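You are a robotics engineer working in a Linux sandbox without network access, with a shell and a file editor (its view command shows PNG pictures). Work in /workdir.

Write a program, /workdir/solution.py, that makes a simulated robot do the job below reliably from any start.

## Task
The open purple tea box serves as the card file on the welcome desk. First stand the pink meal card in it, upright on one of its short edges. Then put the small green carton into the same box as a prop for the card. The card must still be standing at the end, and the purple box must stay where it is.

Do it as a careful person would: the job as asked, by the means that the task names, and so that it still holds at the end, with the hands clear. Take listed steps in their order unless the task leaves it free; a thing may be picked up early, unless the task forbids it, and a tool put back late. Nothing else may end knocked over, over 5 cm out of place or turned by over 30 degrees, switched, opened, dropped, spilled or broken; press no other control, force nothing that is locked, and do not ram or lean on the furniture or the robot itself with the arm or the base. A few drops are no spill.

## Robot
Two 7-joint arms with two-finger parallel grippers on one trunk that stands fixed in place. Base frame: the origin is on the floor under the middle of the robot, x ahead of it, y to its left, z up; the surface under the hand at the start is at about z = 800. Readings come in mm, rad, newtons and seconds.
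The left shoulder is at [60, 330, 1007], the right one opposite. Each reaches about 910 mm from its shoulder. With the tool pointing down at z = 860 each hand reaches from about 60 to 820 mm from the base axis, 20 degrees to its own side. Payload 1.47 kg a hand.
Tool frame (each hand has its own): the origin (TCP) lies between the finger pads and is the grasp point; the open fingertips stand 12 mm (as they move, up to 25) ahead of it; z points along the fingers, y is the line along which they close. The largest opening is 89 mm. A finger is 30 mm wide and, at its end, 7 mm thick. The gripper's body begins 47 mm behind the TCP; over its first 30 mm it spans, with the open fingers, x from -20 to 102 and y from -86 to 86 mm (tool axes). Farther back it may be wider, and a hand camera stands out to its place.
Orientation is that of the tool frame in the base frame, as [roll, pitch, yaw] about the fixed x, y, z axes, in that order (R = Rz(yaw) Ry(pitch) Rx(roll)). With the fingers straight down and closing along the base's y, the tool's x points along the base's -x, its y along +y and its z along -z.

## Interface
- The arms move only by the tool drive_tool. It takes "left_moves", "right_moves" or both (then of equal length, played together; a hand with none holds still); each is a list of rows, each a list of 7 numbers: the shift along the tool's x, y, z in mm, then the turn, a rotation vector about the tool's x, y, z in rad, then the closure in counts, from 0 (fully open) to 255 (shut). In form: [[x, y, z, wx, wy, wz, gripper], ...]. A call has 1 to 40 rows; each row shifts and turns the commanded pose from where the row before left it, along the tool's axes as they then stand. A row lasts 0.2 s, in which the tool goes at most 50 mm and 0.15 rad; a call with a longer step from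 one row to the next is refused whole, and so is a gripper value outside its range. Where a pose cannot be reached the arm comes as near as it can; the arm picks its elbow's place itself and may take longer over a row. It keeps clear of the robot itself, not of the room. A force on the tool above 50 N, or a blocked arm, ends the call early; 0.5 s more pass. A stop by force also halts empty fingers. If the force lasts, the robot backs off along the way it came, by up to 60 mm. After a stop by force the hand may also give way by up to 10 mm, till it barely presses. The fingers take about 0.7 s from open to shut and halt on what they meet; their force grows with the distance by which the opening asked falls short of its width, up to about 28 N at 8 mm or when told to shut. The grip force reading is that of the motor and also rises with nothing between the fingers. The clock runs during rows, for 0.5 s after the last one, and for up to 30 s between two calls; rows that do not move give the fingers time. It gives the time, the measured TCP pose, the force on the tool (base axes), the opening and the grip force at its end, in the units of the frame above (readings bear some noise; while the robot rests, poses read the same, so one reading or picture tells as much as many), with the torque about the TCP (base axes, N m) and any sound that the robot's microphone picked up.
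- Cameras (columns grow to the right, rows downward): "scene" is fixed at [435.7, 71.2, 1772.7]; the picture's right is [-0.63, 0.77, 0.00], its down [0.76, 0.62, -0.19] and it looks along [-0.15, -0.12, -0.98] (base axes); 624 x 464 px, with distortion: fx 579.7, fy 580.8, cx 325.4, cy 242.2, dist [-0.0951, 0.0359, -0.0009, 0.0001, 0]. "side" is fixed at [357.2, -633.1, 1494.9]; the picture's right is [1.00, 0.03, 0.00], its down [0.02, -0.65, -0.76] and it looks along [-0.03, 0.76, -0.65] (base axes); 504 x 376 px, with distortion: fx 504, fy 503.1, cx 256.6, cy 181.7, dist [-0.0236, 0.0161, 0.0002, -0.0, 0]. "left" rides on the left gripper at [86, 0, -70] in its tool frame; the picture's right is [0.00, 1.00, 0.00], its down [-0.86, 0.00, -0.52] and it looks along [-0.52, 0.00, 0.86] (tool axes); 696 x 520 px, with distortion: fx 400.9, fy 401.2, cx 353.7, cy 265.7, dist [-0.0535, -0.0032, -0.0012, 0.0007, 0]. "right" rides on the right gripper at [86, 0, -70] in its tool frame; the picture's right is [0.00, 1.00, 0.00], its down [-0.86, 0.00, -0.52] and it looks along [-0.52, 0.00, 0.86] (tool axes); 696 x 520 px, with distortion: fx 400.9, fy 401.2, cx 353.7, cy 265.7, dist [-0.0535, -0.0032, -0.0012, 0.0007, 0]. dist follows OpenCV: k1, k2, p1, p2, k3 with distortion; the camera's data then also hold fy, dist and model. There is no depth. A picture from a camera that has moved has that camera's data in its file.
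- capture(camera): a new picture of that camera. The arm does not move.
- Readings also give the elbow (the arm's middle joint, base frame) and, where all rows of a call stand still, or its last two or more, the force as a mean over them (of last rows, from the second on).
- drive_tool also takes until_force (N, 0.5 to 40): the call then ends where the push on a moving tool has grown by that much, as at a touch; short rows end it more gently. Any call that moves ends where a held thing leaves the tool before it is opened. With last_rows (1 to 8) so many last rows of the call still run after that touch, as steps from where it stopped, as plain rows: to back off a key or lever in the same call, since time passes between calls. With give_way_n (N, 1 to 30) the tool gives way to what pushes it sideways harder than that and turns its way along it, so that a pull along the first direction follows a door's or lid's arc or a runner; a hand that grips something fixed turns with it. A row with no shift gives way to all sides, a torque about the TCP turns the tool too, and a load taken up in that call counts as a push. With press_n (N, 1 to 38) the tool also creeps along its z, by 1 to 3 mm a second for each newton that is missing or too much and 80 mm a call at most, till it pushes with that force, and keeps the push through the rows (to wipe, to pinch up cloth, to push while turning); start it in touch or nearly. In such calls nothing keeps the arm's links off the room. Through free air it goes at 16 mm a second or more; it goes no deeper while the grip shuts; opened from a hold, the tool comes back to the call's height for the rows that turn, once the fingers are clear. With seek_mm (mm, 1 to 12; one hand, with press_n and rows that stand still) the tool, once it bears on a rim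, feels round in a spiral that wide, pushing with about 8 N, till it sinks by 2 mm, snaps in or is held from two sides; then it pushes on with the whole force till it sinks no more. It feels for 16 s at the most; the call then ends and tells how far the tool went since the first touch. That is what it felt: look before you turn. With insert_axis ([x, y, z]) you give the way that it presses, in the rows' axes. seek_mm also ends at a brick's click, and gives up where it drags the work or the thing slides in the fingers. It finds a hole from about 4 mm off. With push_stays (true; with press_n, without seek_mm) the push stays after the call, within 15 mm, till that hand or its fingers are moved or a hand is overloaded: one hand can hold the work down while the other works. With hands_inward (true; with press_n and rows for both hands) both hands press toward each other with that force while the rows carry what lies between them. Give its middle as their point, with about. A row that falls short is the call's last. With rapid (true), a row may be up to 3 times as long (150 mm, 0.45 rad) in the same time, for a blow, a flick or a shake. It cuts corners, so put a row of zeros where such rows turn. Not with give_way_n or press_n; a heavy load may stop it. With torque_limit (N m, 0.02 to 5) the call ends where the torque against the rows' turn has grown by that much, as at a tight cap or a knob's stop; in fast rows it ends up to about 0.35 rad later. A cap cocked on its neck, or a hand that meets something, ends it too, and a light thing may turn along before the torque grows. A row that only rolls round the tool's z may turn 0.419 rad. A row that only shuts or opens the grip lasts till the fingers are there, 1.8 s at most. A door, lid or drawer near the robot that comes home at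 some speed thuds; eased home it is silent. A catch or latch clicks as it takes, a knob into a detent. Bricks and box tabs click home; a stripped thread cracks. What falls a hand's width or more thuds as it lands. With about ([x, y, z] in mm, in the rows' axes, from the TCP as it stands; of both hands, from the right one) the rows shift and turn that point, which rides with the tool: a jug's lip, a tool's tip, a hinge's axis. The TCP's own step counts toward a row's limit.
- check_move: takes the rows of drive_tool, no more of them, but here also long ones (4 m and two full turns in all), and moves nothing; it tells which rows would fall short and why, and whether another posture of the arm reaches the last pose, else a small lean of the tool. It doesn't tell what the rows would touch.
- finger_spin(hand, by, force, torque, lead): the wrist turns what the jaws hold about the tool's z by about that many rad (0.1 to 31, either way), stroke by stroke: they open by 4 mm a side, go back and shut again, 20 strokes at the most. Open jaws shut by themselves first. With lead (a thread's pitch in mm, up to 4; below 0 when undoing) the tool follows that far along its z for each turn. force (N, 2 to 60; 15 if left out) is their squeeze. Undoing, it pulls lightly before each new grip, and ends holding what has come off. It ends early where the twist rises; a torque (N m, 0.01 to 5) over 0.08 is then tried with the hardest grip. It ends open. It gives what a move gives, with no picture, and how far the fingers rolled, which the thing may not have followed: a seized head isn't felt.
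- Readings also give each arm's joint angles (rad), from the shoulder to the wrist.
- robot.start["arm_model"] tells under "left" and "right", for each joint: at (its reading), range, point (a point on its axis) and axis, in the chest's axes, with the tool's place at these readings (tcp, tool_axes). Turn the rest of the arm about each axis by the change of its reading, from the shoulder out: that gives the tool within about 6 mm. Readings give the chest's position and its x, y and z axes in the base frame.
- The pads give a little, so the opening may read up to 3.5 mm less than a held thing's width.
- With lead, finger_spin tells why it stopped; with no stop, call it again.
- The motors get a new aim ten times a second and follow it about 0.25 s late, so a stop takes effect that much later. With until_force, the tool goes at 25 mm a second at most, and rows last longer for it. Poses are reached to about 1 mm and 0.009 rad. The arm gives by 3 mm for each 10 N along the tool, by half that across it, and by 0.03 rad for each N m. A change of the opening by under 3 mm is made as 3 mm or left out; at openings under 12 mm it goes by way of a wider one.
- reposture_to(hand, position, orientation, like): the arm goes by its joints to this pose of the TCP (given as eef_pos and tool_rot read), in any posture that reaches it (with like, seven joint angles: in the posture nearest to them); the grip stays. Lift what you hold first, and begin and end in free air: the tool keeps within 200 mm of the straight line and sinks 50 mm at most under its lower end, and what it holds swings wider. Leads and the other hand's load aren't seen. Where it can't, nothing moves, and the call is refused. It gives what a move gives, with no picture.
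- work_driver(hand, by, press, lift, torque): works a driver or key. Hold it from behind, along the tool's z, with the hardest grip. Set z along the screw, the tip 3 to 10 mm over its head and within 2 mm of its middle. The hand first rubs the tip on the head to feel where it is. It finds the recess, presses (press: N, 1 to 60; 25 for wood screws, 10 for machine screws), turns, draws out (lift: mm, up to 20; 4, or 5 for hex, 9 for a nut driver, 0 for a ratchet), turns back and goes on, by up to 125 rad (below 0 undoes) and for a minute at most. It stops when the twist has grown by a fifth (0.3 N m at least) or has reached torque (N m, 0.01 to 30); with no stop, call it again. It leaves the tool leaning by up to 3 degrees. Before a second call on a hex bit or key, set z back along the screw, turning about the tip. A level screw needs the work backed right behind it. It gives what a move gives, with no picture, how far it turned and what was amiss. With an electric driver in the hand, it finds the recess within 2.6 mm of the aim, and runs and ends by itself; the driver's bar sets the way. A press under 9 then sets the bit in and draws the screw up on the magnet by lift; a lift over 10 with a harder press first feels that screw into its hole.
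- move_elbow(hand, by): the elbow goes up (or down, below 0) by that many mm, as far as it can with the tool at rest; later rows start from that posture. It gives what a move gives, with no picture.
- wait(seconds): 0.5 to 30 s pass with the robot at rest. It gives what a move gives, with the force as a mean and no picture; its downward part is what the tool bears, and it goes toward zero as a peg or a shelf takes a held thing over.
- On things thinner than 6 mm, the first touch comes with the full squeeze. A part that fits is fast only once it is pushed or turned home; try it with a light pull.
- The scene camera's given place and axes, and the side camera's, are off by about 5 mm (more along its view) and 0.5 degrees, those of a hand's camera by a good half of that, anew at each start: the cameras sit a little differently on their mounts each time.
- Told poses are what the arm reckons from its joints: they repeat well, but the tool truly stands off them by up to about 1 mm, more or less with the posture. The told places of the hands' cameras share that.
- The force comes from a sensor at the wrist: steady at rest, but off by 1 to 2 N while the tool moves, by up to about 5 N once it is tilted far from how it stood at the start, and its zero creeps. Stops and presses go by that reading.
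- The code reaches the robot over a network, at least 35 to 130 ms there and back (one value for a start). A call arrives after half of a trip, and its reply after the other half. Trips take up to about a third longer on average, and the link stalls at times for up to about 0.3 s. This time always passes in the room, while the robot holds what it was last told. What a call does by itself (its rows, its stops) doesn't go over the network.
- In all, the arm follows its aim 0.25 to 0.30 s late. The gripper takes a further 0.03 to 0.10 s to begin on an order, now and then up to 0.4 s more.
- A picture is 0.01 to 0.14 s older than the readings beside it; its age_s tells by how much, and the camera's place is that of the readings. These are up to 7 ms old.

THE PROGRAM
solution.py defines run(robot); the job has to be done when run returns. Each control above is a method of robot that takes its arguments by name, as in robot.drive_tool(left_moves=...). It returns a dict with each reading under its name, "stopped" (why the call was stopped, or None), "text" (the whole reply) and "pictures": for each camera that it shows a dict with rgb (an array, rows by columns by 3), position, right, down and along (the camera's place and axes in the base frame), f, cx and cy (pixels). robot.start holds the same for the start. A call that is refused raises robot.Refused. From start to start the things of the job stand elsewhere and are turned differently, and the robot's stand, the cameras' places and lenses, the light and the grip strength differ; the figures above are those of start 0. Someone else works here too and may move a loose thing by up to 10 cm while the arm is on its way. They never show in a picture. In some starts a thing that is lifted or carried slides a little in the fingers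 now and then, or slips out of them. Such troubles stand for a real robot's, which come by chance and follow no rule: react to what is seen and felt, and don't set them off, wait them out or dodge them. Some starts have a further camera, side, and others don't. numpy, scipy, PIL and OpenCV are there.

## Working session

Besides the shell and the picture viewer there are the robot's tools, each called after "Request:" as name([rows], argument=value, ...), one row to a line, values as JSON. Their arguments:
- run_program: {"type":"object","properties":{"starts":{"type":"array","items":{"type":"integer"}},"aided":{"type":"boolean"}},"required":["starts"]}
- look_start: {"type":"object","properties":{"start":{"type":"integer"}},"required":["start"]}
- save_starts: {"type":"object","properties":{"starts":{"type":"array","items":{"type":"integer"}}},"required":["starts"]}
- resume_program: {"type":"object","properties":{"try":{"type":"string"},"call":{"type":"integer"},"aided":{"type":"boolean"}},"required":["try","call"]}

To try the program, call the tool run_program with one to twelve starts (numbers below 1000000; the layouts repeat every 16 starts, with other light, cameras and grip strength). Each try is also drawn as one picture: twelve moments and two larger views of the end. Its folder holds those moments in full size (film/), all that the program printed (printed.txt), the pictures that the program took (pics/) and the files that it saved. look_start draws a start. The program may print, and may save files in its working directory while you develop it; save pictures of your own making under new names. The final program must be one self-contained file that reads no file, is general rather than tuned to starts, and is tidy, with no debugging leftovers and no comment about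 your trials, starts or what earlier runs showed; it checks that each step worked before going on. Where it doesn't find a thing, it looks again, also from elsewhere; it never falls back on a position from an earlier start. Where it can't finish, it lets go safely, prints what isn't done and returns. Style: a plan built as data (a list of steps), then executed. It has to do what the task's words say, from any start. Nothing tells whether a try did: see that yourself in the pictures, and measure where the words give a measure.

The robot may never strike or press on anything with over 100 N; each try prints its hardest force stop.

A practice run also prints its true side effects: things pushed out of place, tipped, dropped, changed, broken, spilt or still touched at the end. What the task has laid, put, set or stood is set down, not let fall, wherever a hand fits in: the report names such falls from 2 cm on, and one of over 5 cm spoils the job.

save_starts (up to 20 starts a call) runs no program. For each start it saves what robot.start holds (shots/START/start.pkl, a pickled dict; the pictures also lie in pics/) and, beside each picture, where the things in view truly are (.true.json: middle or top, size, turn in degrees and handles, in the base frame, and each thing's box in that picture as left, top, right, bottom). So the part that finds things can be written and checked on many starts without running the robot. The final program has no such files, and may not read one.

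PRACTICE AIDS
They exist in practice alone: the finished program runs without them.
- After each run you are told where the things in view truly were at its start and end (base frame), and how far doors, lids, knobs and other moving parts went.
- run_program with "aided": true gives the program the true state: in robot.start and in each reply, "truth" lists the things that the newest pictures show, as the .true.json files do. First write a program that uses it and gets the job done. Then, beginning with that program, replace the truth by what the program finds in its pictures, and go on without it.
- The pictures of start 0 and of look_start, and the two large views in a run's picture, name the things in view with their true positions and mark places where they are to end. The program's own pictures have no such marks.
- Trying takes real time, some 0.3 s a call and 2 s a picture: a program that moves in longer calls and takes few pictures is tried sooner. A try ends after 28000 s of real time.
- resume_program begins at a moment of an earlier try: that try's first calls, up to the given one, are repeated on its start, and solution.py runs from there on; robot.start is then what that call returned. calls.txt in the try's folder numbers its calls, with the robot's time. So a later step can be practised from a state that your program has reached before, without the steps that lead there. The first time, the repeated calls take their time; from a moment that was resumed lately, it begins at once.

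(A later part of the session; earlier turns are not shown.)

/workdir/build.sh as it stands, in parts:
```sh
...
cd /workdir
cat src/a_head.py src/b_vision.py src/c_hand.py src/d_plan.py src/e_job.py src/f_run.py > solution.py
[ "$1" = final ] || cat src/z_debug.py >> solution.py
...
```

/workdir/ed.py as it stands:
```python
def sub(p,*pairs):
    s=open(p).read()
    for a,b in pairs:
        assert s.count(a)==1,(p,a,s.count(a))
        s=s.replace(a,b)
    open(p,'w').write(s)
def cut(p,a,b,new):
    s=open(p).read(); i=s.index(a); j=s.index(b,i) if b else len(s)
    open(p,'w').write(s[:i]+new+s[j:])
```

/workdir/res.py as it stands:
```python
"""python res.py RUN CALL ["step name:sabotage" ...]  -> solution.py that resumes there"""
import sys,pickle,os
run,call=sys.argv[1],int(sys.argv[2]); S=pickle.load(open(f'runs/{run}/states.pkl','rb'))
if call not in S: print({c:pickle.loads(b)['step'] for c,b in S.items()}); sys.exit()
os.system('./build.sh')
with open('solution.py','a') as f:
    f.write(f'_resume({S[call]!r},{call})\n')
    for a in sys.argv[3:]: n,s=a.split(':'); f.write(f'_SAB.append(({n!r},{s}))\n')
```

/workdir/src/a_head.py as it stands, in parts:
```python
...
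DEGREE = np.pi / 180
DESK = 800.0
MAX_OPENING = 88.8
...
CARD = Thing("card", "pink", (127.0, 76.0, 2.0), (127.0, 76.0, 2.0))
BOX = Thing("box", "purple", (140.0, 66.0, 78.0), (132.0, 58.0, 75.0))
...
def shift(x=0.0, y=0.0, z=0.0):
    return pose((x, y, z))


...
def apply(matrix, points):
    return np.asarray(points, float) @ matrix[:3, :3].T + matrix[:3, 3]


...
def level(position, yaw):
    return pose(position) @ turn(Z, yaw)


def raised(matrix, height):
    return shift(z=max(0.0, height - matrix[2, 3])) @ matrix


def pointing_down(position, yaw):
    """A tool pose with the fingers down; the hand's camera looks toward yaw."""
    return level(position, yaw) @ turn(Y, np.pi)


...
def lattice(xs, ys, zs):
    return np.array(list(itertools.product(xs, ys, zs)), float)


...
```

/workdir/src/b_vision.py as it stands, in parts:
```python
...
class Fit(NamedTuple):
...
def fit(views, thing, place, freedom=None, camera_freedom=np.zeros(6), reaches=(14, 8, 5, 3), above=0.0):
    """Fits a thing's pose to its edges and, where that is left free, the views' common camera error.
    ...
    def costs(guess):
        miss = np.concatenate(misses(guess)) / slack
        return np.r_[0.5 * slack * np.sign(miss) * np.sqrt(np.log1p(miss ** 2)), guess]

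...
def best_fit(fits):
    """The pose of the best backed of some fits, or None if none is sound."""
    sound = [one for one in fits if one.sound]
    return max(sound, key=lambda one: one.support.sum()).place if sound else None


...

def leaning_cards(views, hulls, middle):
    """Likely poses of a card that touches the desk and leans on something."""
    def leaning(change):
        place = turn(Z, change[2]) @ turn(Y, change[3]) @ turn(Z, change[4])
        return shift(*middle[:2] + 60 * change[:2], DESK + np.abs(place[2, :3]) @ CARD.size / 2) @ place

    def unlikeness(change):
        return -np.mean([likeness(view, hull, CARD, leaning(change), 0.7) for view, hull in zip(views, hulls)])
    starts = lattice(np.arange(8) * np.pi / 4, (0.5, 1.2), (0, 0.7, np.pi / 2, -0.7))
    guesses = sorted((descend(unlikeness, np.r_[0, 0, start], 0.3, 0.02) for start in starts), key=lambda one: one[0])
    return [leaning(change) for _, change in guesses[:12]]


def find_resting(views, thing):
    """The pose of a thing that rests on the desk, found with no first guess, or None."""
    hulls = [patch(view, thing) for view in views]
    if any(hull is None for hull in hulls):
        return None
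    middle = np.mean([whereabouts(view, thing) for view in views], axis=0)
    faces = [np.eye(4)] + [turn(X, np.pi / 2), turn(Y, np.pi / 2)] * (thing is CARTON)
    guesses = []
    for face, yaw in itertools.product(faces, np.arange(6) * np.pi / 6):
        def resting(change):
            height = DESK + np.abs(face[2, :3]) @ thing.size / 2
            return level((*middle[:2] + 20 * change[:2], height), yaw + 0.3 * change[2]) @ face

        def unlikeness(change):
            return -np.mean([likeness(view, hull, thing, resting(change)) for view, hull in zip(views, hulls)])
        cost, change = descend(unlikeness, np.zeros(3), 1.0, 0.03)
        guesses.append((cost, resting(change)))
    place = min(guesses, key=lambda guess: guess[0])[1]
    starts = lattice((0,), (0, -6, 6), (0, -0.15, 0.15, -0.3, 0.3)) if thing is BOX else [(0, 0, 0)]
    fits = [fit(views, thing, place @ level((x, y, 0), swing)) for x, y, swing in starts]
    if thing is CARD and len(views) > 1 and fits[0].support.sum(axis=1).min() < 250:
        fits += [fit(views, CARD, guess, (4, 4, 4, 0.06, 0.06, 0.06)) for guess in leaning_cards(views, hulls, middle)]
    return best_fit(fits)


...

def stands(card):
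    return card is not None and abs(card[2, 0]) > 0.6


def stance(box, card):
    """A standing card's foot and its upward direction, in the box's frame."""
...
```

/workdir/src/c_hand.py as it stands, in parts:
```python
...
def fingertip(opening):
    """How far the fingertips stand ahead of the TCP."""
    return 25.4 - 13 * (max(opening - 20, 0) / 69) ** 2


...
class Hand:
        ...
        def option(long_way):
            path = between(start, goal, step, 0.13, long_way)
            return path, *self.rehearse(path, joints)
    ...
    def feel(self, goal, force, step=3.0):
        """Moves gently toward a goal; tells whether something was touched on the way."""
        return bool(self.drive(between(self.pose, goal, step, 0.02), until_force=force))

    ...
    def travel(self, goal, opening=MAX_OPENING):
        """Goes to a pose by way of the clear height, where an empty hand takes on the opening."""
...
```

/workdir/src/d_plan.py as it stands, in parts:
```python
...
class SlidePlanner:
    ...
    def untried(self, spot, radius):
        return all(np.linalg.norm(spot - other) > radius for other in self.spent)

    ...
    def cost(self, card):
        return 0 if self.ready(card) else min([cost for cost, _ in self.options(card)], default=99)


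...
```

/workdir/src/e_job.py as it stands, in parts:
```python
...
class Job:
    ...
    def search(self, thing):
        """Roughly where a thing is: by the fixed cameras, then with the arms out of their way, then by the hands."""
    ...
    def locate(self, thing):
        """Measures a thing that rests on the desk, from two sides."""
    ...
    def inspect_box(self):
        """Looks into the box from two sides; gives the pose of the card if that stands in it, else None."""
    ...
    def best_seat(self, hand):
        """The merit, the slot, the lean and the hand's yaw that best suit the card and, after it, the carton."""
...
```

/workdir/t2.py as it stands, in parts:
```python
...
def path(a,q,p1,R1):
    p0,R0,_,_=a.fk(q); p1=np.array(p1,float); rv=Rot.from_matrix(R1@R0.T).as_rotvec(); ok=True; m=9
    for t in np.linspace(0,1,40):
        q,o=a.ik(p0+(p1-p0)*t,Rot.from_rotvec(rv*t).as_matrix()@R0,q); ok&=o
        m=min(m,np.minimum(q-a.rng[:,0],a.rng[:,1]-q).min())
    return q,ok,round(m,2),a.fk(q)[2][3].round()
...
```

```bash
cd /workdir && cat src/d_plan.py
```

```text
# ---------------------------------------------------------------- choosing

class Room:
    """The free room over the desk: what some view sees through, less the things that count as solid."""

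    CELL = 6.0
    CORNER = np.array([180.0, -480.0, DESK + 3])
    SHAPE = (112, 161, 40)

    def __init__(self, views, edge, places, solids):
        cells = self.CORNER + self.CELL * np.indices(self.SHAPE).reshape(3, -1).T
        blocked = np.ones(len(cells), bool)
        for view in views:
            explained = view.colours["wood"].copy()
            for thing, place in places.items():
                shape = view.project(apply(place, corners(np.add(thing.size, 14))))
                cv2.fillConvexPoly(explained, cv2.convexHull(np.int32(shape)), 1)
            eye, doubtful = view.camera[:3, 3], cells[blocked]
            on_desk = eye + (doubtful - eye) * (eye[2] - DESK) / np.maximum(eye[2] - doubtful[:, 2:], 1)
            past_edge = (apply(inverse(edge), on_desk)[:, 0] < 10) & (doubtful[:, 2] < eye[2] - 60)
            blocked[blocked] = ~past_edge & (sample(explained, view.project(doubtful)) == 0)
        blocked &= apply(inverse(edge), cells)[:, 0] > 10
        blocked = ndimage.binary_opening(blocked.reshape(self.SHAPE), np.ones((2, 2, 1)))
        self.gaps = self.CELL * ndimage.distance_transform_edt(~blocked)
        for thing in set(solids) & set(places):
            outside = np.abs(apply(inverse(places[thing]), cells)) - np.array(thing.size) / 2
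            distance = np.linalg.norm(np.maximum(outside, 0), axis=1) + np.minimum(outside.max(axis=1), 0)
            self.gaps = np.minimum(self.gaps, distance.reshape(self.SHAPE))

    def gap(self, points):
        """The room that is left around some points: the least over the last but one axis."""
        cells = np.moveaxis((points - self.CORNER) / self.CELL, -1, 0)
        return ndimage.map_coordinates(self.gaps, cells, order=1, mode="nearest").min(axis=-1)


def crowding(gap):
    """A cost that sets in where a gap falls under 24 mm."""
    return (np.maximum(24 - gap, 0) / 5) ** 2


class Slide(NamedTuple):
    """The fingertips press on the card and take it along."""
    hand: Hand
    opening: float
    start: np.ndarray  # the tool's pose
    way: np.ndarray
    swing: float
    cost: float

    @property
    def end(self):
        """The tool's last pose. It goes a little farther than the card, which lags."""
        return level(self.start[:3, 3] + SHIFT_LEAD * self.way, TURN_LEAD * self.swing) @ pose(axes=self.start[:3, :3])


class SlidePlanner:
    """Finds the slides that bring the card to the desk's edge, turned for one hand to take it."""

    FACE = lattice(np.linspace(-63.5, 63.5, 9), np.linspace(-38, 38, 5), [2])

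    def __init__(self, room, edge, hands, taker, spent):
        self.room, self.edge, self.hands, self.taker, self.spent = room, edge, hands, taker, spent
        self.stages = apply(edge, lattice((75, 100, 130), taker.side * np.arange(10, 260, 35), [1]))
        ledges = apply(edge, lattice([LEDGE], taker.side * np.arange(100, 205, 25), [1]))
        self.ledges = [ledge for ledge in ledges if self.untried(ledge, 20)]
        self.points = {opening: hand_points(opening) for opening in (25.0, MAX_OPENING)}
        self.known = {}

    def swing(self, card):
        """The turn that the card still lacks."""
        return wrap(heading(self.edge) + self.taker.side * PICK_ANGLE - heading(card), np.pi)

    def untried(self, spot, radius):
        return all(np.linalg.norm(spot - other) > radius for other in self.spent)

    def ready(self, card):
        """Whether the card lies so that the arm can take it, and the lower finger stays off the desk."""
        finger = lattice((-15, 15), [-self.taker.side * PICK_OPENING / 2], [fingertip(PICK_OPENING)])
        juts = apply(inverse(self.edge) @ ledge_grip(card, self.taker), finger)[:, 0].max() < -4
        in_reach = 80 < self.taker.side * card[1, 3] < 225 and abs(self.swing(card)) < PICK_ANGLE_SLACK
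        return juts and in_reach and self.untried(card[:3, 3], 10)

    def slide(self, hand, card, yaw, goal, swing):
        """A slide with its cost. Turning takes the open fingers, set along the card; shifting takes narrow ones."""
        opening, offset = (MAX_OPENING, 0) if swing else (25.0, 13)
        start = pointing_down(card[:3, 3] + offset * self.edge[:3, 0] + (1 + fingertip(opening)) * Z, yaw)
        way, parts = goal - card[:3, 3], np.linspace(0, 1, 9)[:, None]

        def swept(points):
            flat = (points[:, :2] - card[:2, 3]) @ (1, 1j) * np.exp(1j * swing * parts)
            return np.dstack([flat.real, flat.imag, points[:, 2] + 0 * parts]) + card[:3, 3] * (1, 1, 0) + \
                parts[..., None] * way
        body = swept(apply(start, self.points[opening]))
        on_desk = apply(inverse(self.edge), body[:, :6])[..., 0].min(axis=1) + 22
        gaps = np.min([self.room.gap(body), self.room.gap(swept(apply(card, self.FACE))) + 10, on_desk], axis=0)
        cost = 1 + (hand is not self.taker) + np.linalg.norm(way) / 150 + crowding(gaps).max() + crowding(gaps).mean()
        return Slide(hand, opening, start, way, swing, cost)

    def slides(self, card, goal, last):
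        """The ways of taking the card to a goal: by a shift alone, or by a turn, which needs some shift to work."""
        swing, length = self.swing(card), np.linalg.norm(goal - card[:3, 3])
        for hand in self.hands:
            if max(hand.distance(card[:3, 3]), hand.distance(goal)) > 640:
                continue
            if length > 3:
                for yaw in hand.side * np.arange(0, 181, 45) * DEGREE:
                    yield self.slide(hand, card, yaw, goal, 0.0)
            if not last and abs(swing) > PICK_ANGLE_SLACK / 2:
                for turned, half_turns in itertools.product((swing, swing - np.sign(swing) * np.pi), range(-3, 3)):
                    yaw = heading(card) + (half_turns + 0.5) * np.pi
                    natural = all(-0.3 < hand.side * angle < 3.3 for angle in (yaw, yaw + TURN_LEAD * turned))
                    if natural and abs(turned) < 2.0 and length > 54 * abs(turned):
                        yield self.slide(hand, card, yaw, goal, turned)

    def options(self, card, allowed=3):
        """First slides with the cost of the whole way to the edge, the cheapest first."""
        key = (allowed, *card[:2, 3].round(), round(self.swing(card), 2))
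            options = []
            if abs(self.swing(card)) < PICK_ANGLE_SLACK - 1 * DEGREE:
                for goal in self.ledges:
                    lifting = self.room.gap(apply(level(goal + 45 * self.edge[:3, 0], heading(card)), self.FACE))
                    options += [(one.cost + crowding(lifting + 10), one) for one in self.slides(card, goal, True)]
            if allowed > 1 and min([cost for cost, _ in options], default=np.inf) > 3:
                for goal in self.stages:
                    for one in self.slides(card, goal, False):
                        rest = self.options(level(goal, heading(card) + one.swing), allowed - 1)
                        options += [(one.cost + cost, one) for cost, _ in rest[:1]]
            self.known[key] = sorted(options, key=lambda option: option[0])

    def cost(self, card):
        return 0 if self.ready(card) else min([cost for cost, _ in self.options(card)], default=99)


def card_grip(card, hand, slope):
    """The tool's pose that holds a lying card by one end, lifted by a slope while its far edge stays down."""
    tool = pose((-CARD_REACH, 0, 0), np.column_stack([hand.side * Y, hand.side * Z, X]))
    return card @ shift(CARD.size[0] / 2) @ turn(Y, slope) @ tool


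def ledge_grip(card, hand):
    """The grip on the card's jutting end. Where the card points too little outward, the grip is askew."""
    angle = wrap(heading(card), np.pi)
    return card_grip(level(card[:3, 3], angle), hand, PICK_SLOPE) @ swivel(max(PICK_ANGLE - hand.side * angle, 0))


def card_seat(slot, lean, yaw):
    """The tool's pose as it stands the card in the box. The slot is the box's pose with x toward the card's end."""
    foot = slot @ shift(CARD_ALONG, lean * CARD_ASIDE, FLOOR) @ turn(X, -lean * CARD_LEAN)
    return foot @ pointing_down((0, 0, CARD_REACH), yaw)


def card_entry(slot, lean, yaw):
    """The tool's pose with the card's foot over the middle of the box's mouth."""
    return slot @ shift(-10, -lean * CARD_ASIDE, BRIM - FLOOR + 24) @ inverse(slot) @ card_seat(slot, lean, yaw)


def lies_flat(carton):
    return abs(carton[2, 1]) > 0.5


def carton_height(carton):
    """The height of the carton as it stands, on a long or a short narrow face."""
    return CARTON.size[0 if abs(carton[2, 0]) > 0.5 else 2]


def carton_length(height):
    return CARTON.size[0] + CARTON.size[2] - height


def carrying_height(height):
    """The TCP's height at which a carton this high passes over the standing card."""
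    return DESK + CARD.size[0] + 20 + height - CARTON_DEPTH + fingertip(0)


def carton_grip(foot, height):
    """The tool's pose that holds a standing carton by the top of one end. The foot is the pose under that end."""
    return foot @ pointing_down((15, 0, height - CARTON_DEPTH + fingertip(0)), 0)


def carton_grips(carton):
    """The grips on the two ends of a carton that stands on the desk."""
    height, across = carton_height(carton), heading(carton @ turn(Z, np.pi / 2))
    return [carton_grip(level((*carton[:2, 3], DESK), across + quarter) @ shift(-carton_length(height) / 2), height)
            for quarter in (np.pi / 2, -np.pi / 2)]


def carton_seat(slot, height, along=-57.0, aside=0.0):
    """The tool's pose as it stands the carton in the box; it holds the end that is away from the card."""
    return carton_grip(slot @ shift(along, aside, FLOOR), height)


def comfort(hand, room, opening, *poses):
    """How well a hand would get through some poses, by its joints and by the room around it at the last."""
    ease, gap = hand.ease(*poses), room.gap(apply(poses[-1], hand_points(opening)))
    return 30 * min(ease, 0.25) - crowding(gap) / 3 if ease >= 0 else HOPELESS


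class CartonRoute(NamedTuple):
    merit: float
    hand: Hand
    end: int  # which of the carton's two grips
    direct: bool  # if not, the hand only brings the carton nearer for the other one


def carton_route(hands, room, carton, slot):
    """The best way of fetching the carton to the box."""
    seat, high, routes = carton_seat(slot, carton_height(carton)), carrying_height(carton_height(carton)), []
    placing = {hand: comfort(hand, room, 29, raised(seat, high), seat) for hand in hands}
    relay = max(placing.values()) - 20
    for hand, (end, grip) in itertools.product(hands, enumerate(carton_grips(carton))):
        taking = comfort(hand, room, 40, raised(grip, high), grip) - hand.distance(grip[:3, 3]) / 500
        routes.append(CartonRoute(taking + max(placing[hand], relay), hand, end, placing[hand] > relay))
    return max(routes, key=lambda route: route.merit)


def slanted_grips(carton):
    """The grips across either end of a carton that lies flat, each with the foot that it is to stand on.

    The tool slants, so that a quarter turn about its closing line leaves it slanting the other way.
    """
    length, thickness, width = CARTON.size
    tips = shift(26 - length / 2, 0, 13.5) @ turn(Y, -np.pi / 4)
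    grip = tips @ pointing_down((0, 0, fingertip(width)), np.pi)
    foot = shift(length / 2, 0, thickness / 2) @ turn(Y, -np.pi / 2)
    middles = [level((*carton[:2, 3], DESK), heading(carton) + half_turn) for half_turn in (0, np.pi)]
    return [(middle @ grip, middle @ foot) for middle in middles]


def free_spot(hand, hands, room, edge, hold):
    """The tool's pose that sets down what it holds on a free spot of the desk, in reach of both hands.

    The hold is the tool's pose as seen from the foot of what it holds.
    """
    around = lattice((-50, 0, 50), (-50, 0, 50), (10, 60))
    body = hand_points(MAX_OPENING)
    options = []
    for spot in apply(edge, lattice(np.arange(80, 261, 30), np.arange(-240, 241, 30), [0])):
        far = max(one.distance(spot) for one in hands)
        cost = crowding(room.gap(spot + around)) + max(far - 560, 0) / 20 + hand.distance(spot) / 500
        for yaw in np.arange(8) * np.pi / 4:
            tool = level(spot, yaw) @ hold
            swing = apart(hand.pose, tool)[1]
            options.append((cost + crowding(room.gap(apply(tool, body))) + swing / 10, tool))
    for _, tool in sorted(options, key=lambda option: option[0])[:60]:
        if hand.ease(tool) > 0.15:
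            return tool
    raise Trouble("there is no free spot on the desk")
```

```bash
cd /workdir && cat src/e_job.py
```

```text
# ---------------------------------------------------------------- the job

class Job:
    """What is known of the desk, and the skills that the plan calls on."""

    def __init__(self, robot):
        self.link = Link(robot)
        self.hands = self.left, self.right = Hand(self.link, "left"), Hand(self.link, "right")
        self.fixed_cameras = [name for name in ("scene", "side") if name in robot.start["pictures"]]
        self.overview, self.recent = [], []  # the fixed cameras' first views, and the hands' last ones
        self.places = {}  # of the things that are known to rest somewhere
        self.edge = self.box_home = None
        self.taker = None  # the hand that is to take the card
        self.spent = []  # the spots on the desk's edge at which the card could not be taken
        self.hold = self.skin = None  # of the carton: the tool's pose as seen from its foot, and its look
        self.carton_inside = False

    def holder(self, thing):
        return next((hand for hand in self.hands if hand.load is thing), None)

    # ------------------------------------------------------------ looking

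    def look(self, hand):
        reply = self.link.call("capture", camera=hand.name)
        self.recent = self.recent[-2:] + [View(reply["pictures"][hand.name], hand.camera_error)]
        return self.recent[-1]

    def look_wide(self):
        return [View(self.link.call("capture", camera=name)["pictures"][name]) for name in self.fixed_cameras]

    def park(self, hand):
        goal = pointing_down((330, 360 * hand.side, DESK + 320), 50 * DEGREE * hand.side)
        if apart(hand.pose, goal)[0] > 20:
            hand.travel(goal)

    def use(self, hand):
        """Gives a hand the desk to itself."""
        self.park(self.right if hand is self.left else self.left)
        return hand

    def hand_for(self, spot):
        """The hand that is at work, if it easily reaches a spot, else the nearer one."""
        return min(self.hands, key=lambda hand: max(hand.distance(spot), 610) + abs(hand.pose[1, 3]) / 100)

    def look_down(self, hand, spot, yaws, height=DESK + 225, stand_off=15, asides=(0, 70, -70, 130, -130)):
        """Looks at a spot from above, at the first of the yaws that the arm manages, from as near as it can."""
        self.use(hand)
        offsets = sorted(itertools.product((15, -10, 65, 130), asides), key=lambda o: np.hypot(o[0] - stand_off, o[1]))
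        for (back, aside), yaw in itertools.product(offsets, yaws):
            goal = level((*spot[:2], height), yaw) @ pointing_down((-back, aside, 0), 0)
            if hand.ease(goal) > 0.1:
                hand.travel(goal)
                return self.look(hand)
        raise Trouble(f"the {hand.name} hand cannot look at {spot[:2].round()}")

    @staticmethod
    def yaws(hand, change):
        """The yaws that suit a hand, first those that differ by about change from its present one."""
        choices = hand.side * np.arange(0, 181, 30) * DEGREE
        return sorted(choices, key=lambda yaw: abs(abs(wrap(yaw - hand.yaw)) - change))

    def search(self, thing):
        """Roughly where a thing is: by the fixed cameras, then with the arms out of their way, then by the hands."""
        def views():
            yield from self.look_wide()
            self.park_hands()
            yield from self.look_wide()
            for hand in self.hands:
                for x, y in ((380, 300), (380, 60), (600, 60), (600, 300)):
                    yield self.look_down(hand, np.array([x, y * hand.side, DESK]), self.yaws(hand, 0), DESK + 280)
        for view in views():
            spot = whereabouts(view, thing)
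            if spot is not None:
                return spot
        raise Trouble(f"the {thing.name} is nowhere to be seen")

    def aim(self, thing, hand=None, change=0.0):
        """Brings a hand's camera over a thing; gives the hand, the view and roughly where the thing is."""
        spot = self.places[thing][:3, 3] if thing in self.places else self.search(thing)
        for _ in range(4):
            looker = hand or self.hand_for(spot)
            view = self.look_down(looker, spot, self.yaws(looker, change))
            seen = whereabouts(view, thing)
            if seen is not None and np.linalg.norm((seen - spot)[:2]) < 45:
                return looker, view, seen
            spot = self.search(thing) if seen is None else seen
        raise Trouble(f"the {thing.name} does not come into view")

    def locate(self, thing):
        """Measures a thing that rests on the desk, from two sides."""
        for change in (0, 50 * DEGREE, 50 * DEGREE):
            hand, first, spot = self.aim(thing, change=change)
            second = self.look_down(hand, spot, self.yaws(hand, 90 * DEGREE)[:3])
            place = find_resting([first, second], thing)
            if place is not None:
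                self.places[thing] = place
                return place
        self.places.pop(thing, None)
        raise Trouble(f"the {thing.name} cannot be made out")

    def confirm(self, thing, *views, freedom=None):
        """Measures a thing afresh in close views, and objects if it is no longer where it was."""
        found = fit(views, thing, self.places[thing], freedom, reaches=(12, 7, 4))
        if not found.sound or not close(found.place, self.places[thing], 6, 6 * DEGREE):
            del self.places[thing]
            raise Trouble(f"the {thing.name} is not where it was")
        self.places[thing] = found.place
        return found.place

    def room(self, solids, views=None):
        return Room(self.recent + (views or self.overview), self.edge, self.places, solids)

    # ------------------------------------------------------------ getting ready

    def clear_view(self):
        self.park_hands()
        self.overview = self.look_wide()

    def calibrate(self, hand):
        """Finds how a hand's camera sits on its mount, from the card as seen from three sides."""
        hand.camera_error = np.eye(4)
        _, _, spot = self.aim(CARD, hand)
        views = []
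        for yaw, height in ((10, 210), (95, 160), (180, 185)):
            yaws = hand.side * (yaw + np.array([0, -20, 20, -40])) * DEGREE
            views.append(self.look_down(hand, spot, yaws, DESK + height))
        place = find_resting(views[-1:], CARD)
        if place is None:
            raise Trouble("the card cannot be made out")
        found = fit(views, CARD, place, camera_freedom=(3, 3, 3, 0.006, 0.006, 0.006), reaches=(25, 14, 8, 5, 3))
        if not found.sound or found.support.sum(axis=1).min() < 200:
            raise Trouble("the views of the card do not agree")
        hand.camera_error, self.places[CARD], self.recent = found.camera_error, found.place, []

    def find_edge(self):
        for y in (100, 220, 0):
            view = self.look_down(self.left, np.array([290, y, DESK]), np.array([180, 160]) * DEGREE, DESK + 205)
            self.edge = find_desk_edge(view)
            if self.edge is not None:
                return
        raise Trouble("the desk's edge cannot be made out")

    def find_box(self):
        """Gives the box's place, and measures it first if it is not known."""
        if BOX not in self.places:
            box = self.locate(BOX)
            hand = self.hand_for(box[:3, 3])
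            along = sorted(heading(box) + np.array([0, np.pi]), key=lambda yaw: abs(wrap(yaw - hand.yaw)))
            view = self.look_down(hand, box[:3, 3], along, asides=(0,))
            self.places[BOX] = right_way_round(view, self.confirm(BOX, view))
        if self.box_home is None:
            self.box_home = self.places[BOX]
        return self.places[BOX]

    def inspect_box(self):
        """Looks into the box from two sides; gives the pose of the card if that stands in it, else None."""
        box, views = self.find_box(), []
        hand = self.hand_for(box[:3, 3])
        slanted = heading(box) + np.array([55, 125, -55, -125]) * DEGREE
        for least in (0, 0.7):
            yaws = [yaw for yaw in slanted if abs(wrap(yaw - hand.yaw)) >= least]
            yaws.sort(key=lambda yaw: abs(wrap(yaw - hand.side * np.pi / 2)))
            views.append(self.look_down(hand, box[:3, 3], yaws, DESK + 240, stand_off=65))
        box = self.confirm(BOX, *views)
        mouth = apply(box, lattice(np.arange(-56, 57, 2), np.arange(-22, 23, 2), [BRIM - 4]))
        self.carton_inside = min(view.shows("green", mouth).mean() for view in views) > 0.1
        card = self.places[CARD] = find_standing_card(views, box)
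        if card is None:
            del self.places[CARD]
        return card

    # ------------------------------------------------------------ the card

    def best_seat(self, hand):
        """The merit, the slot, the lean and the hand's yaw that best suit the card and, after it, the carton."""
        box, room, options = self.find_box(), self.room(()), []
        for end in (0, np.pi):
            slot = box @ turn(Z, end)
            later = carton_route(self.hands, room, self.places[CARTON], slot).merit if CARTON in self.places else 0
            for lean, yaw in itertools.product((1, -1), (0, np.pi)):
                now = comfort(hand, room, 20, card_entry(slot, lean, yaw), card_seat(slot, lean, yaw))
                options.append((now + max(later, HOPELESS / 4), end, lean, yaw))
        return max(options)

    def ready_card(self):
        """Brings the card to where the fingers get round it. If it stands in the box, it is there already."""
        if self.carton_inside:
            raise Trouble("the carton is in the box before the card")
        if self.holder(CARD):
            return
        if CARD not in self.places or stands(self.places[CARD]):
            if self.inspect_box() is not None:
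                return
        seats = {hand: self.best_seat(hand)[0] for hand in self.hands}
        for _ in range(8):
            card = self.locate(CARD)
            room = self.room((BOX, CARTON), self.look_wide())
            planners = {hand: SlidePlanner(room, self.edge, self.hands, hand, self.spent) for hand in self.hands}
            self.taker = self.taker or max(self.hands, key=lambda hand: seats[hand] - planners[hand].cost(card))
            if planners[self.taker].ready(card):
                return
            slides = (slide for _, slide in planners[self.taker].options(card))
            self.slide_card(next((slide for slide in slides if slide.hand.ease(slide.start, slide.end) > 0.1), None))
        raise Trouble("the card does not follow the fingers")

    def slide_card(self, slide):
        if slide is None:
            self.taker = None
            raise Trouble("there is no way to slide the card to the edge")
        hand = self.use(slide.hand)
        hand.travel(raised(slide.start, DESK + 112), slide.opening)
        card = self.confirm(CARD, self.look(hand))
        hand.move(shift(z=14) @ slide.start, step=20)
        if not hand.feel(shift(z=-10) @ slide.start, 3, step=4) or hand.pose[2, 3] > slide.start[2, 3] + 6:
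            raise Trouble("the fingers did not come down on the card")
        start, end = hand.pose, shift(z=hand.pose[2, 3] - slide.start[2, 3]) @ slide.end
        hand.drive([start] * 4 + between(start, end, 5, 0.055), press_n=6 if slide.swing else 8)
        self.places[CARD] = shift(*(hand.pose - start)[:2, 3]) @ card
        hand.drive(between(hand.pose, shift(z=30) @ hand.pose, 10, 0.1))

    def pick_up_card(self):
        if self.holder(CARD):
            return
        if stands(self.places[CARD]):
            self.draw_card_out(self.use(self.taker))
        else:
            self.take_card_from_edge(self.use(self.taker))

    def take_card_from_edge(self, hand):
        """Lays the hand level before the card's jutting end, and points it down again whatever comes of it."""
        card = self.places[CARD]
        grip = ledge_grip(card, hand)
        inward = grip[:3, 2] * (1, 1, 0)
        before = shift(*(-40 * inward - 17 * Z)) @ grip
        self.spent.append(card[:3, 3])
        hand.travel(pointing_down((*card[:2, 3], DESK + 170), hand.side * PICK_ANGLE), PICK_OPENING)
        hand.move(shift(z=77) @ before)
        try:
            self.confirm(CARD, self.look(hand))
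            self.pinch_card(hand, before, grip)
            self.spent.pop()
            hand.move(shift(*(45 * self.edge[:3, 0] + 45 * Z)) @ grip, step=12)
        finally:
            hand.rise(DESK + 170)
            hand.move(pointing_down((*(grip[:3, 3] + 130 * inward)[:2], DESK + 255), hand.side * PICK_ANGLE))

    def pinch_card(self, hand, before, grip):
        """Reaches round the card's end, raises it on the lower finger and closes; backs out if that fails."""
        hand.move(before, step=25)
        try:
            if hand.feel(shift(z=-17) @ grip, 4, step=6):
                raise Trouble("the fingers met something on their way round the card")
            hand.asked_opening = 16
            hand.drive(between(hand.pose, shift(z=-2) @ grip, 4, 0.02))
            hand.take(CARD, [0], CARD_HEIGHT)
        except Trouble:
            hand.asked_opening = PICK_OPENING
            hand.move(shift(z=before[2, 3] - hand.pose[2, 3]) @ hand.pose, step=5)
            hand.move(before, step=10)
            raise
        del self.places[CARD]

    def draw_card_out(self, hand):
        """Takes a card that stands in the box by its top, so that it can be stood again.

        If it leans far, the open fingers first lead its top back over its foot.
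        """
        card, room = self.places[CARD], self.room(())
        foot = card @ turn(Y, np.sign(card[2, 0]) * np.pi / 2) @ shift(z=-CARD.size[0] / 2)
        lean, top = np.arcsin(foot[2, 0]), CARD.size[0] * Z
        righted = foot @ turn(Y, lean - np.clip(lean, -10 * DEGREE, 10 * DEGREE))
        grips = [righted @ pointing_down((0, 0, CARD_REACH), yaw) for yaw in (np.pi / 2, -np.pi / 2)]
        grip = max(grips, key=lambda grip: comfort(hand, room, 36, grip @ shift(z=-100), grip))
        astride = shift(*(apply(foot, top) - apply(righted, top))) @ grip @ shift(z=-10)
        hand.travel(astride @ shift(z=-35), 36)
        if hand.feel(astride, 2, step=4) or hand.feel(grip, 2):
            raise Trouble("the fingers met something on their way round the card")
        hand.take(CARD, [20, 8, 0], CARD_HEIGHT)
        del self.places[CARD]
        hand.move(grip @ shift(z=-100), step=10)

    def stand_card(self):
        hand = self.use(self.taker)
        merit, end, lean, yaw = self.best_seat(hand)
        if merit < HOPELESS / 2:
            self.lay_card_down(hand)
            raise Trouble(f"the {hand.name} hand does not reach the box")
        hand.travel(card_entry(self.places[BOX] @ turn(Z, end), lean, yaw))
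        view = self.look(hand)
        slot, slip = self.confirm(BOX, view) @ turn(Z, end), card_slip(view, hand.pose)
        if slip is None:
            raise Trouble("the card does not show in the hand")
        seat = card_seat(slot, lean, yaw)
        tool = seat @ inverse(slip)
        hand.move(card_entry(slot, lean, yaw) @ inverse(slip))
        touched = hand.feel(shift(z=12) @ tool, 2) or hand.feel(shift(z=-6) @ tool, 2, step=1.5)
        if not touched or hand.pose[2, 3] > tool[2, 3] + 30:
            raise Trouble("the card did not come down on the box's floor")
        hand.release(20)
        self.places[CARD] = seat @ pose((0, 0, CARD_REACH - CARD.size[0] / 2), np.column_stack([Z, X, Y]))
        hand.move(hand.pose @ shift(z=-50), step=10)

    def lay_card_down(self, hand):
        """Lets the card down on its far edge, at a low slope, and draws the fingers from under it."""
        hold = card_grip(shift(), hand, 25 * DEGREE)
        tool = free_spot(hand, self.hands, self.room((BOX, CARTON), self.look_wide()), self.edge, hold)
        hand.travel(shift(z=30) @ tool)
        hand.feel(shift(z=-3) @ tool, 1.5)
        hand.release(16)
        hand.move(hand.pose @ shift(z=-45), step=5)
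        self.taker = None

    def check_card(self):
        card = self.inspect_box()
        if card is None:
            raise Trouble("the card does not stand in the box")
        foot, up = stance(self.places[BOX], card)
        cramped = up[2] < np.cos(13 * DEGREE) or abs(foot[0]) < 13 or foot[1] * np.sign(up[1]) < 9
        if cramped and not self.carton_inside:
            raise Trouble("the card leaves no room for the carton")

    # ------------------------------------------------------------ the carton

    def card_slot(self):
        """The box's pose with x toward the card's end."""
        box = self.places[BOX]
        return box @ turn(Z, np.pi * (stance(box, self.places[CARD])[0][0] < 0))

    def prop_seat(self, height):
        """The tool's pose that stands the carton against the card's foot, with the fingers clear of the card."""
        slot = self.card_slot()
        foot, up = stance(slot, self.places[CARD])
        along = np.clip(foot[0] - CARD.size[1] / 2 - 36, 2.5 - END_WALL, 7 - END_WALL)
        aside = np.clip(foot[1] - np.sign(up[1]) * (CARTON.size[1] / 2 + 2.5), -3.5, 3.5)
        return carton_seat(slot, height, along, aside)

    def fetch_carton(self):
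        """Gets the carton, upright, into a hand that reaches the box."""
        if self.carton_inside:
            return
        for _ in range(4):
            carton, room = self.locate(CARTON), self.room((BOX, CARD))
            if lies_flat(carton):
                self.set_carton_down(self.take_flat_carton(room))
                continue
            route = carton_route(self.hands, room, carton, self.card_slot())
            self.take_carton(route.hand, route.end)
            if route.direct:
                return
            self.set_carton_down(route.hand)
        raise Trouble("the carton cannot be brought into a hand that reaches the box")

    def take_carton(self, hand, end):
        self.use(hand).travel(shift(z=50) @ carton_grips(self.places[CARTON])[end], 40)
        carton = self.confirm(CARTON, self.look(hand))
        grip, height = carton_grips(carton)[end], carton_height(carton)
        self.close_on_carton(hand, grip, CARTON.size[1], height)
        self.hold = carton_grip(shift(-carton_length(height) / 2), height)
        self.skin = Skin(self.look(hand), hand.pose, carton_length(height), height)
        hand.rise(step=15)

    def take_flat_carton(self, room):
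        """Takes a carton that lies flat so that it can be stood on its end; gives the hand that holds it."""
        def merit(option):
            hand, grip = option[0], grips[option[1]][0]
            return comfort(hand, room, MAX_OPENING, grip @ shift(z=-60), grip) - hand.distance(grip[:3, 3]) / 500
        grips = slanted_grips(self.places[CARTON])
        hand, end = max(itertools.product(self.hands, (0, 1)), key=merit)
        self.use(hand).travel(grips[end][0] @ shift(z=-60))
        grip, foot = slanted_grips(self.confirm(CARTON, self.look(hand)))[end]
        self.close_on_carton(hand, grip, CARTON.size[2], CARTON.size[2])
        self.hold = inverse(foot) @ grip
        hand.rise(step=15)
        return hand

    def close_on_carton(self, hand, grip, width, height):
        hand.move(grip @ shift(z=-24), step=15)
        if hand.feel(grip, 2, step=4):
            raise Trouble("the fingers met something on their way round the carton")
        hand.take(CARTON, np.add(width, CARTON_SQUEEZE), carrying_height(height))
        del self.places[CARTON]

    def set_carton_down(self, hand):
        tool = free_spot(hand, self.hands, self.room((BOX, CARD), self.look_wide()), self.edge, self.hold)
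        self.use(hand).travel(shift(z=35) @ tool)
        if not hand.feel(shift(z=-6) @ tool, 2):
            raise Trouble("the carton did not come down on the desk")
        hand.release(min(hand.asked_opening + 20, MAX_OPENING))
        self.places[CARTON] = tool @ inverse(self.hold) @ shift(z=CARTON.size[2] / 2)
        hand.move(hand.pose @ shift(z=-50), step=12)

    def put_carton_in(self):
        if self.carton_inside:
            return
        hand, height = self.holder(CARTON), self.skin.height
        self.use(hand).travel(raised(self.prop_seat(height), hand.clear_height))
        for above in (16, 8):
            view = self.look(hand)
            self.confirm(BOX, view, freedom=(10, 10, 0, 0, 0, 0))  # too little of the rim shows to tell its turn
            slip = self.skin.slip(view, hand.pose)
            if slip is None:
                raise Trouble("the carton has shifted too far in the fingers")
            tool = self.prop_seat(height) @ inverse(slip)
            hand.move(shift(z=BRIM - FLOOR + above) @ tool, step=12)
        tips = apply(tool, hand_points(24))[:, 2].min()
        short = max(self.places[BOX][2, 3] + BRIM - TIP_DEPTH - tips, -3)
        if hand.feel(shift(z=short) @ tool, 2, step=4) and hand.pose[2, 3] > tool[2, 3] + 16:
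            raise Trouble("the carton met something on its way into the box")
        hand.release(29)
        hand.move(shift(z=50) @ hand.pose, step=8)

    # ------------------------------------------------------------ the end

    def check_result(self):
        card = self.inspect_box()
        if not self.carton_inside:
            raise Trouble("the carton is not in the box")
        if card is None or abs(card[2, 0]) < np.cos(20 * DEGREE):
            raise Trouble("the card no longer stands upright")
        distance = apart(self.places[BOX], self.box_home)[0]
        if distance > 10:
            print(f"The box stands {distance:.0f} mm from where it was first seen.")

    def park_hands(self):
        for hand in self.hands:
            self.park(hand)

    def recover(self):
        """Gets the hands clear after a trouble. The carton is set down, to be gripped afresh."""
        for hand in self.hands:
            hand.rise()
            if hand.load is CARTON:
                self.set_carton_down(hand)

    def give_up(self):
        """Sets down what is still held and takes the hands away."""
        self.recover()
        if self.holder(CARD):
            self.lay_card_down(self.holder(CARD))
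        self.park_hands()
```

```bash
cd /workdir && cat > /tmp/e.py <<'EOF'
import sys; sys.path.insert(0,'/workdir')
from ed import sub, cut
sub('src/b_vision.py',
('''        fits += [fit(views, CARD, guess, (4, 4, 4, 0.06, 0.06, 0.06)) for guess in leaning_cards(views, hulls, middle)]
    return best_fit(fits)
''','''        loose = [fit(views, CARD, guess, (4, 4, 4, 0.06, 0.06, 0.06)) for guess in leaning_cards(views, hulls, middle)]
        fits += [one for one in loose if leans(one.place) and one.support.sum() > 1.2 * fits[0].support.sum()]
    return best_fit(fits)
'''),
('''def stands(card):
    return card is not None and abs(card[2, 0]) > 0.6


''',''),
('''def leaning_cards(views''','''def leans(card):
    return abs(card[2, 2]) < np.cos(3 * DEGREE)


def stands(card):
    return abs(card[2, 0]) > np.sin(42 * DEGREE)


def leaning_cards(views'''))
sub('src/d_plan.py',
('''        return juts and in_reach and self.untried(card[:3, 3], 10)

    def slide(self, hand, card, yaw, goal, swing):
        """A slide with its cost. Turning takes the open fingers, set along the card; shifting takes narrow ones."""
        opening, offset = (MAX_OPENING, 0) if swing else (25.0, 13)
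        start = pointing_down(card[:3, 3] + offset * self.edge[:3, 0] + (1 + fingertip(opening)) * Z, yaw)
''','''        return juts and in_reach and self.untried(card[:3, 3], 10) and not leans(card)

    def slide(self, hand, card, yaw, goal, swing=0.0, offset=0.0):
        """A slide with its cost. Turning takes the open fingers, set along the card; shifting takes narrow ones.

        The fingers press on a spot that lies by an offset from the card's middle.
        """
        opening = MAX_OPENING if swing else 25.0
        start = pointing_down(card[:3, 3] + offset + (1 + fingertip(opening)) * Z, yaw)
'''),
('''                for yaw in hand.side * np.arange(0, 181, 45) * DEGREE:
                    yield self.slide(hand, card, yaw, goal, 0.0)
''','''                for yaw in hand.side * self.YAWS:
                    yield self.slide(hand, card, yaw, goal, offset=13 * self.edge[:3, 0])
'''),
('''np.linspace(-38, 38, 5), [2])
''','''np.linspace(-38, 38, 5), [2])
    YAWS = np.arange(0, 181, 45) * DEGREE
'''),
('''    def options(self, card, allowed=3):
        """First slides with the cost of the whole way to the edge, the cheapest first."""
''','''    def drags(self, card):
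        """The ways of drawing a leaning card downhill off its support, by a spot near its foot, with their costs."""
        fall = card[:2, 2] @ (1, 1j) / card[2, 2]
        spot = min(lattice((-42, 0, 42), (-16, 0, 16), [0]) @ card[:3, :3].T, key=lambda offset: offset[2])
        for hand, yaw, aside in itertools.product(self.hands, self.YAWS, (0, 0.7, -0.7, 1.4, -1.4)):
            goal = apply(level(card[:3, 3], np.angle(fall) + aside), 60 * X)
            one = self.slide(hand, card, hand.side * yaw, goal, offset=spot + 17 * abs(fall) * Z)
            yield one.cost + abs(aside), one

    def options(self, card, allowed=3):
        """First slides with the cost of the whole way to the edge, the cheapest first."""
        if leans(card):
            return sorted(self.drags(card), key=lambda option: option[0])
'''))
sub('src/e_job.py',
('''        for _ in range(4):
            looker = hand''','''        for tolerance in (45, 45, 70, 100):
            looker = hand'''),
('''[:2]) < 45:
                return looker, view, seen
            spot = self.search(thing) if seen is None else seen
''','''[:2]) < tolerance:
                return looker, view, seen
            spot, change = (self.search(thing), 50 * DEGREE) if seen is None else (seen, change)
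'''),
('''        """Brings the card to where the fingers get round it. If it stands in the box, it is there already."""''',
'''        """Brings the card to where the fingers get round it. If it stands somewhere, it is there already."""'''),
('''        if CARD not in self.places or stands(self.places[CARD]):
            if self.inspect_box() is not None:
                return
        seats = {hand: self.best_seat(hand)[0] for hand in self.hands}
        for _ in range(8):
            card = self.locate(CARD)
            room''','''        in_box = (CARD not in self.places or stands(self.places[CARD])) and self.inspect_box() is not None
        seats = {hand: self.best_seat(hand)[0] for hand in self.hands}
        for _ in range(8):
            card = self.places[CARD] if in_box else self.locate(CARD)
            if stands(card):
                self.taker = self.taker or max(seats, key=seats.get)
                return
            room'''),
('''        """Takes a card that stands in the box by its top, so that it can be stood again.
''','''        """Takes a card that stands, in the box or against something, by its top.
'''),
('''        astride = shift(*(apply(foot, top) - apply(righted, top))) @ grip @ shift(z=-10)
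        hand.travel(astride @ shift(z=-35), 36)
        if hand.feel(astride, 2, step=4) or hand.feel(grip, 2):
''','''        overhang = apply(foot, top) - apply(righted, top)
        astride = raised(shift(*overhang) @ grip @ shift(z=-10), DESK + BOX.size[2] + fingertip(36) + 7)
        hand.travel(astride @ shift(z=-35), 36)
        if any(hand.feel(goal, 2, step=4) for goal in (astride, shift(*-0.3 * overhang[:2]) @ astride, grip)):
'''))
EOF
python /tmp/e.py && grep -n "stands(" src/*.py && ./build.sh && awk 'length>120{print FILENAME": "FNR}' src/[a-f]*.py; python t9.py 2>&1 | tail -20; python res.py 030_start8 227
```

```text
src/b_vision.py:236:def stands(card):
src/e_job.py:193:        in_box = (CARD not in self.places or stands(self.places[CARD])) and self.inspect_box() is not None
src/e_job.py:197:            if stands(card):
src/e_job.py:227:        if stands(self.places[CARD]):
1609 solution.py
230 233 [384.9  69.7 861.4] [178.6  78.5  84. ] 78.0 [144, 462, 462, 459, 459, 462, 462, 459, 459, 195, 201, 192, 198] [213. 249.] 2.7
238 241 [384.6  69.1 860.2] [177.5  79.4  82.4] 79.0 [84, 546, 528, 543, 546, 543, 546, 531, 549, 546, 210, 228, 228] [342. 207.] 2.8
244 247 [385.9  69.7 857.4] [169.8  79.   74.6] 79.0 [102, 528, 516, 420, 309, 456, 444, 270, 279, 456, 417, 234, 411] [318. 210.] 3.2
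252 255 [384.8  68.8 861.1] [179.  -79.  -94.1] 79.0 [168, 594, 594, 594, 597, 594, 597, 594, 594, 597, 594, 591, 594] [369. 228.] 2.4
258 261 [384.8  69.  860.8] [-179.5   78.9   85.9] 79.0 [78, 606, 609, 606, 606, 603, 603, 606, 609, 606, 609, 609, 204] [375. 234.] 2.6
264 267 [384.8  70.  861.4] [ 0.2 78.3 85.5] 78.0 [129, 468, 471, 471, 471, 471, 465, 471, 477, 372, 195, 195, 213] [216. 261.] 2.5
272 275 [384.6  69.4 859.9] [178.2  79.3  83.2] 79.0 [84, 576, 570, 564, 576, 561, 576, 576, 552, 567, 234, 222, 231] [345. 231.] 2.6
278 281 [385.3  70.3 856.3] [-5.6 79.  79.2] 79.0 [96, 534, 531, 519, 417, 432, 429, 255, 276, 309, 321, 312, 315] [330. 204.] 3.0
286 289 [384.8  68.8 861. ] [178.7 -78.9 -93.9] 79.0 [165, 594, 591, 588, 591, 588, 594, 594, 597, 591, 588, 597, 591] [369. 228.] 2.3
292 295 [385.2  69.4 858.6] [ 0.  79.  85.4] 79.0 [42, 528, 516, 522, 516, 528, 243, 267, 498, 198, 288, 234, 225] [156. 372.] 2.9
298 303 [384.9  68.9 861.3] [-179.6   78.9   85.2] 79.0 [108, 417, 417, 420, 417, 420, 417, 414, 423, 417, 138, 132] [243. 180.] 2.5
306 309 [384.7  69.7 859.4] [-1.1 79.2 83.9] 79.0 [225, 591, 591, 594] [234. 360.] 2.9
312 315 [384.   69.2 863. ] [ 6.4 77.7 91.3] 78.0 [132, 435, 435, 438, 435, 444, 432, 432, 249, 159, 174] [228. 216.] 2.8
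[378, 378, 375, 378, 378, 372, 378, 378, 375, 378, 378, 378, 378, 372, 378, 378, 378, 375, 372, 204, 204, 309, 372, 378, 372, 378, 372, 378, 378, 375]
1609 solution.py
```

Request:
resume_program(try="030_start8", call=227)

```text
start 8: the program ran to its end; ended at 649 s after 447 calls; force stops 0; side effects: meal card is still touched; picture: runs/031_start8/film.png
truly, at the start (base frame, mm): meal card middle [287.0, 40.0, 801.0], turned 98.0 degrees; tea box top [429.0, 12.0, 803.0], turned -22.0 degrees; stock cube box middle [319.0, -116.0, 836.0], turned 33.0 degrees; tea box middle [429.0, 12.0, 839.0], turned -22.0 degrees; ticket tray middle [350.0, -283.0, 810.0], turned -90.0 degrees; rubber stamp middle [530.0, 277.0, 839.0], turned -90.0 degrees; sanitiser pump middle [714.0, 90.0, 964.0], slid to -0.0 (shut 0.0, open 13.0); guest counter count button middle [690.0, -128.0, 863.0], slid to -0.0 (shut 0.0, open 4.0); guest counter reset button middle [690.0, -86.0, 863.0], slid to -0.0 (shut 0.0, open 4.0); coin middle [370.0, 400.0, 805.0], turned 90.0 degrees
truly, at the end (base frame, mm): meal card middle [187.0, 264.0, 744.0], turned 8.0 degrees; tea box top [429.0, 12.0, 803.0], turned -22.0 degrees; stock cube box middle [319.0, -116.0, 836.0], turned 33.0 degrees; tea box middle [429.0, 12.0, 839.0], turned -22.0 degrees; coin middle [370.0, 400.0, 805.0], turned 90.0 degrees; ticket tray middle [350.0, -283.0, 810.0], turned -90.0 degrees; coin middle [370.0, 450.0, 805.0], turned 90.0 degrees; coin dish middle [370.0, 450.0, 804.0], turned -90.0 degrees; coin middle [370.0, 500.0, 805.0], turned 90.0 degrees; rubber stamp middle [530.0, 277.0, 839.0], turned -90.0 degrees; meal ticket printer print button middle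 [628.0, -355.0, 888.0], slid to -0.0 (shut 0.0, open 4.0); meal ticket printer lid middle [716.0, -330.0, 892.0], turned to -0.0 degrees (shut 0.0, open 100.0)
truly, parts that move: sanitiser pump slides from 0 (shut) to 13 (open) mm: -0 at the start, -0 to -0 on the way, -0 at the end; guest counter count button slides from 0 (shut) to 4 (open) mm: -0 at the start, -0 to -0 on the way, -0 at the end; guest counter reset button slides from 0 (shut) to 4 (open) mm: -0 at the start, -0 to -0 on the way, -0 at the end; meal ticket printer print button slides from 0 (shut) to 4 (open) mm: -0 at the start, -0 to -0 on the way, -0 at the end; meal ticket printer lid turns from 0 (shut) to 100 (open) degrees: -0 at the start, -0 to -0 on the way, -0 at the end; top welcome desk drawer slides from 0 (shut) to 468 (open) mm: 0 at the start, 0 to 0 on the way, 0 at the end
stand the card in the box: the card has slipped out of the left hand
pick up the card: the card has slipped out of the left hand
bring the card within grasp: the card does not come into view
bring the card within grasp: the right hand cannot look at [213. 245.]
bring the card within grasp: the right hand cannot look at [214. 245.]
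bring the card within grasp: the card does not come into view
bring the card within grasp: the card does not come into view
bring the card within grasp: the card does not come into view
bring the card within grasp: the card does not come into view
bring the card within grasp: the card does not come into view
Not done: bring the card within grasp; pick up the card; stand the card in the box; check the card; pick up the carton; put the carton in the box; check the result; take the hands away
```

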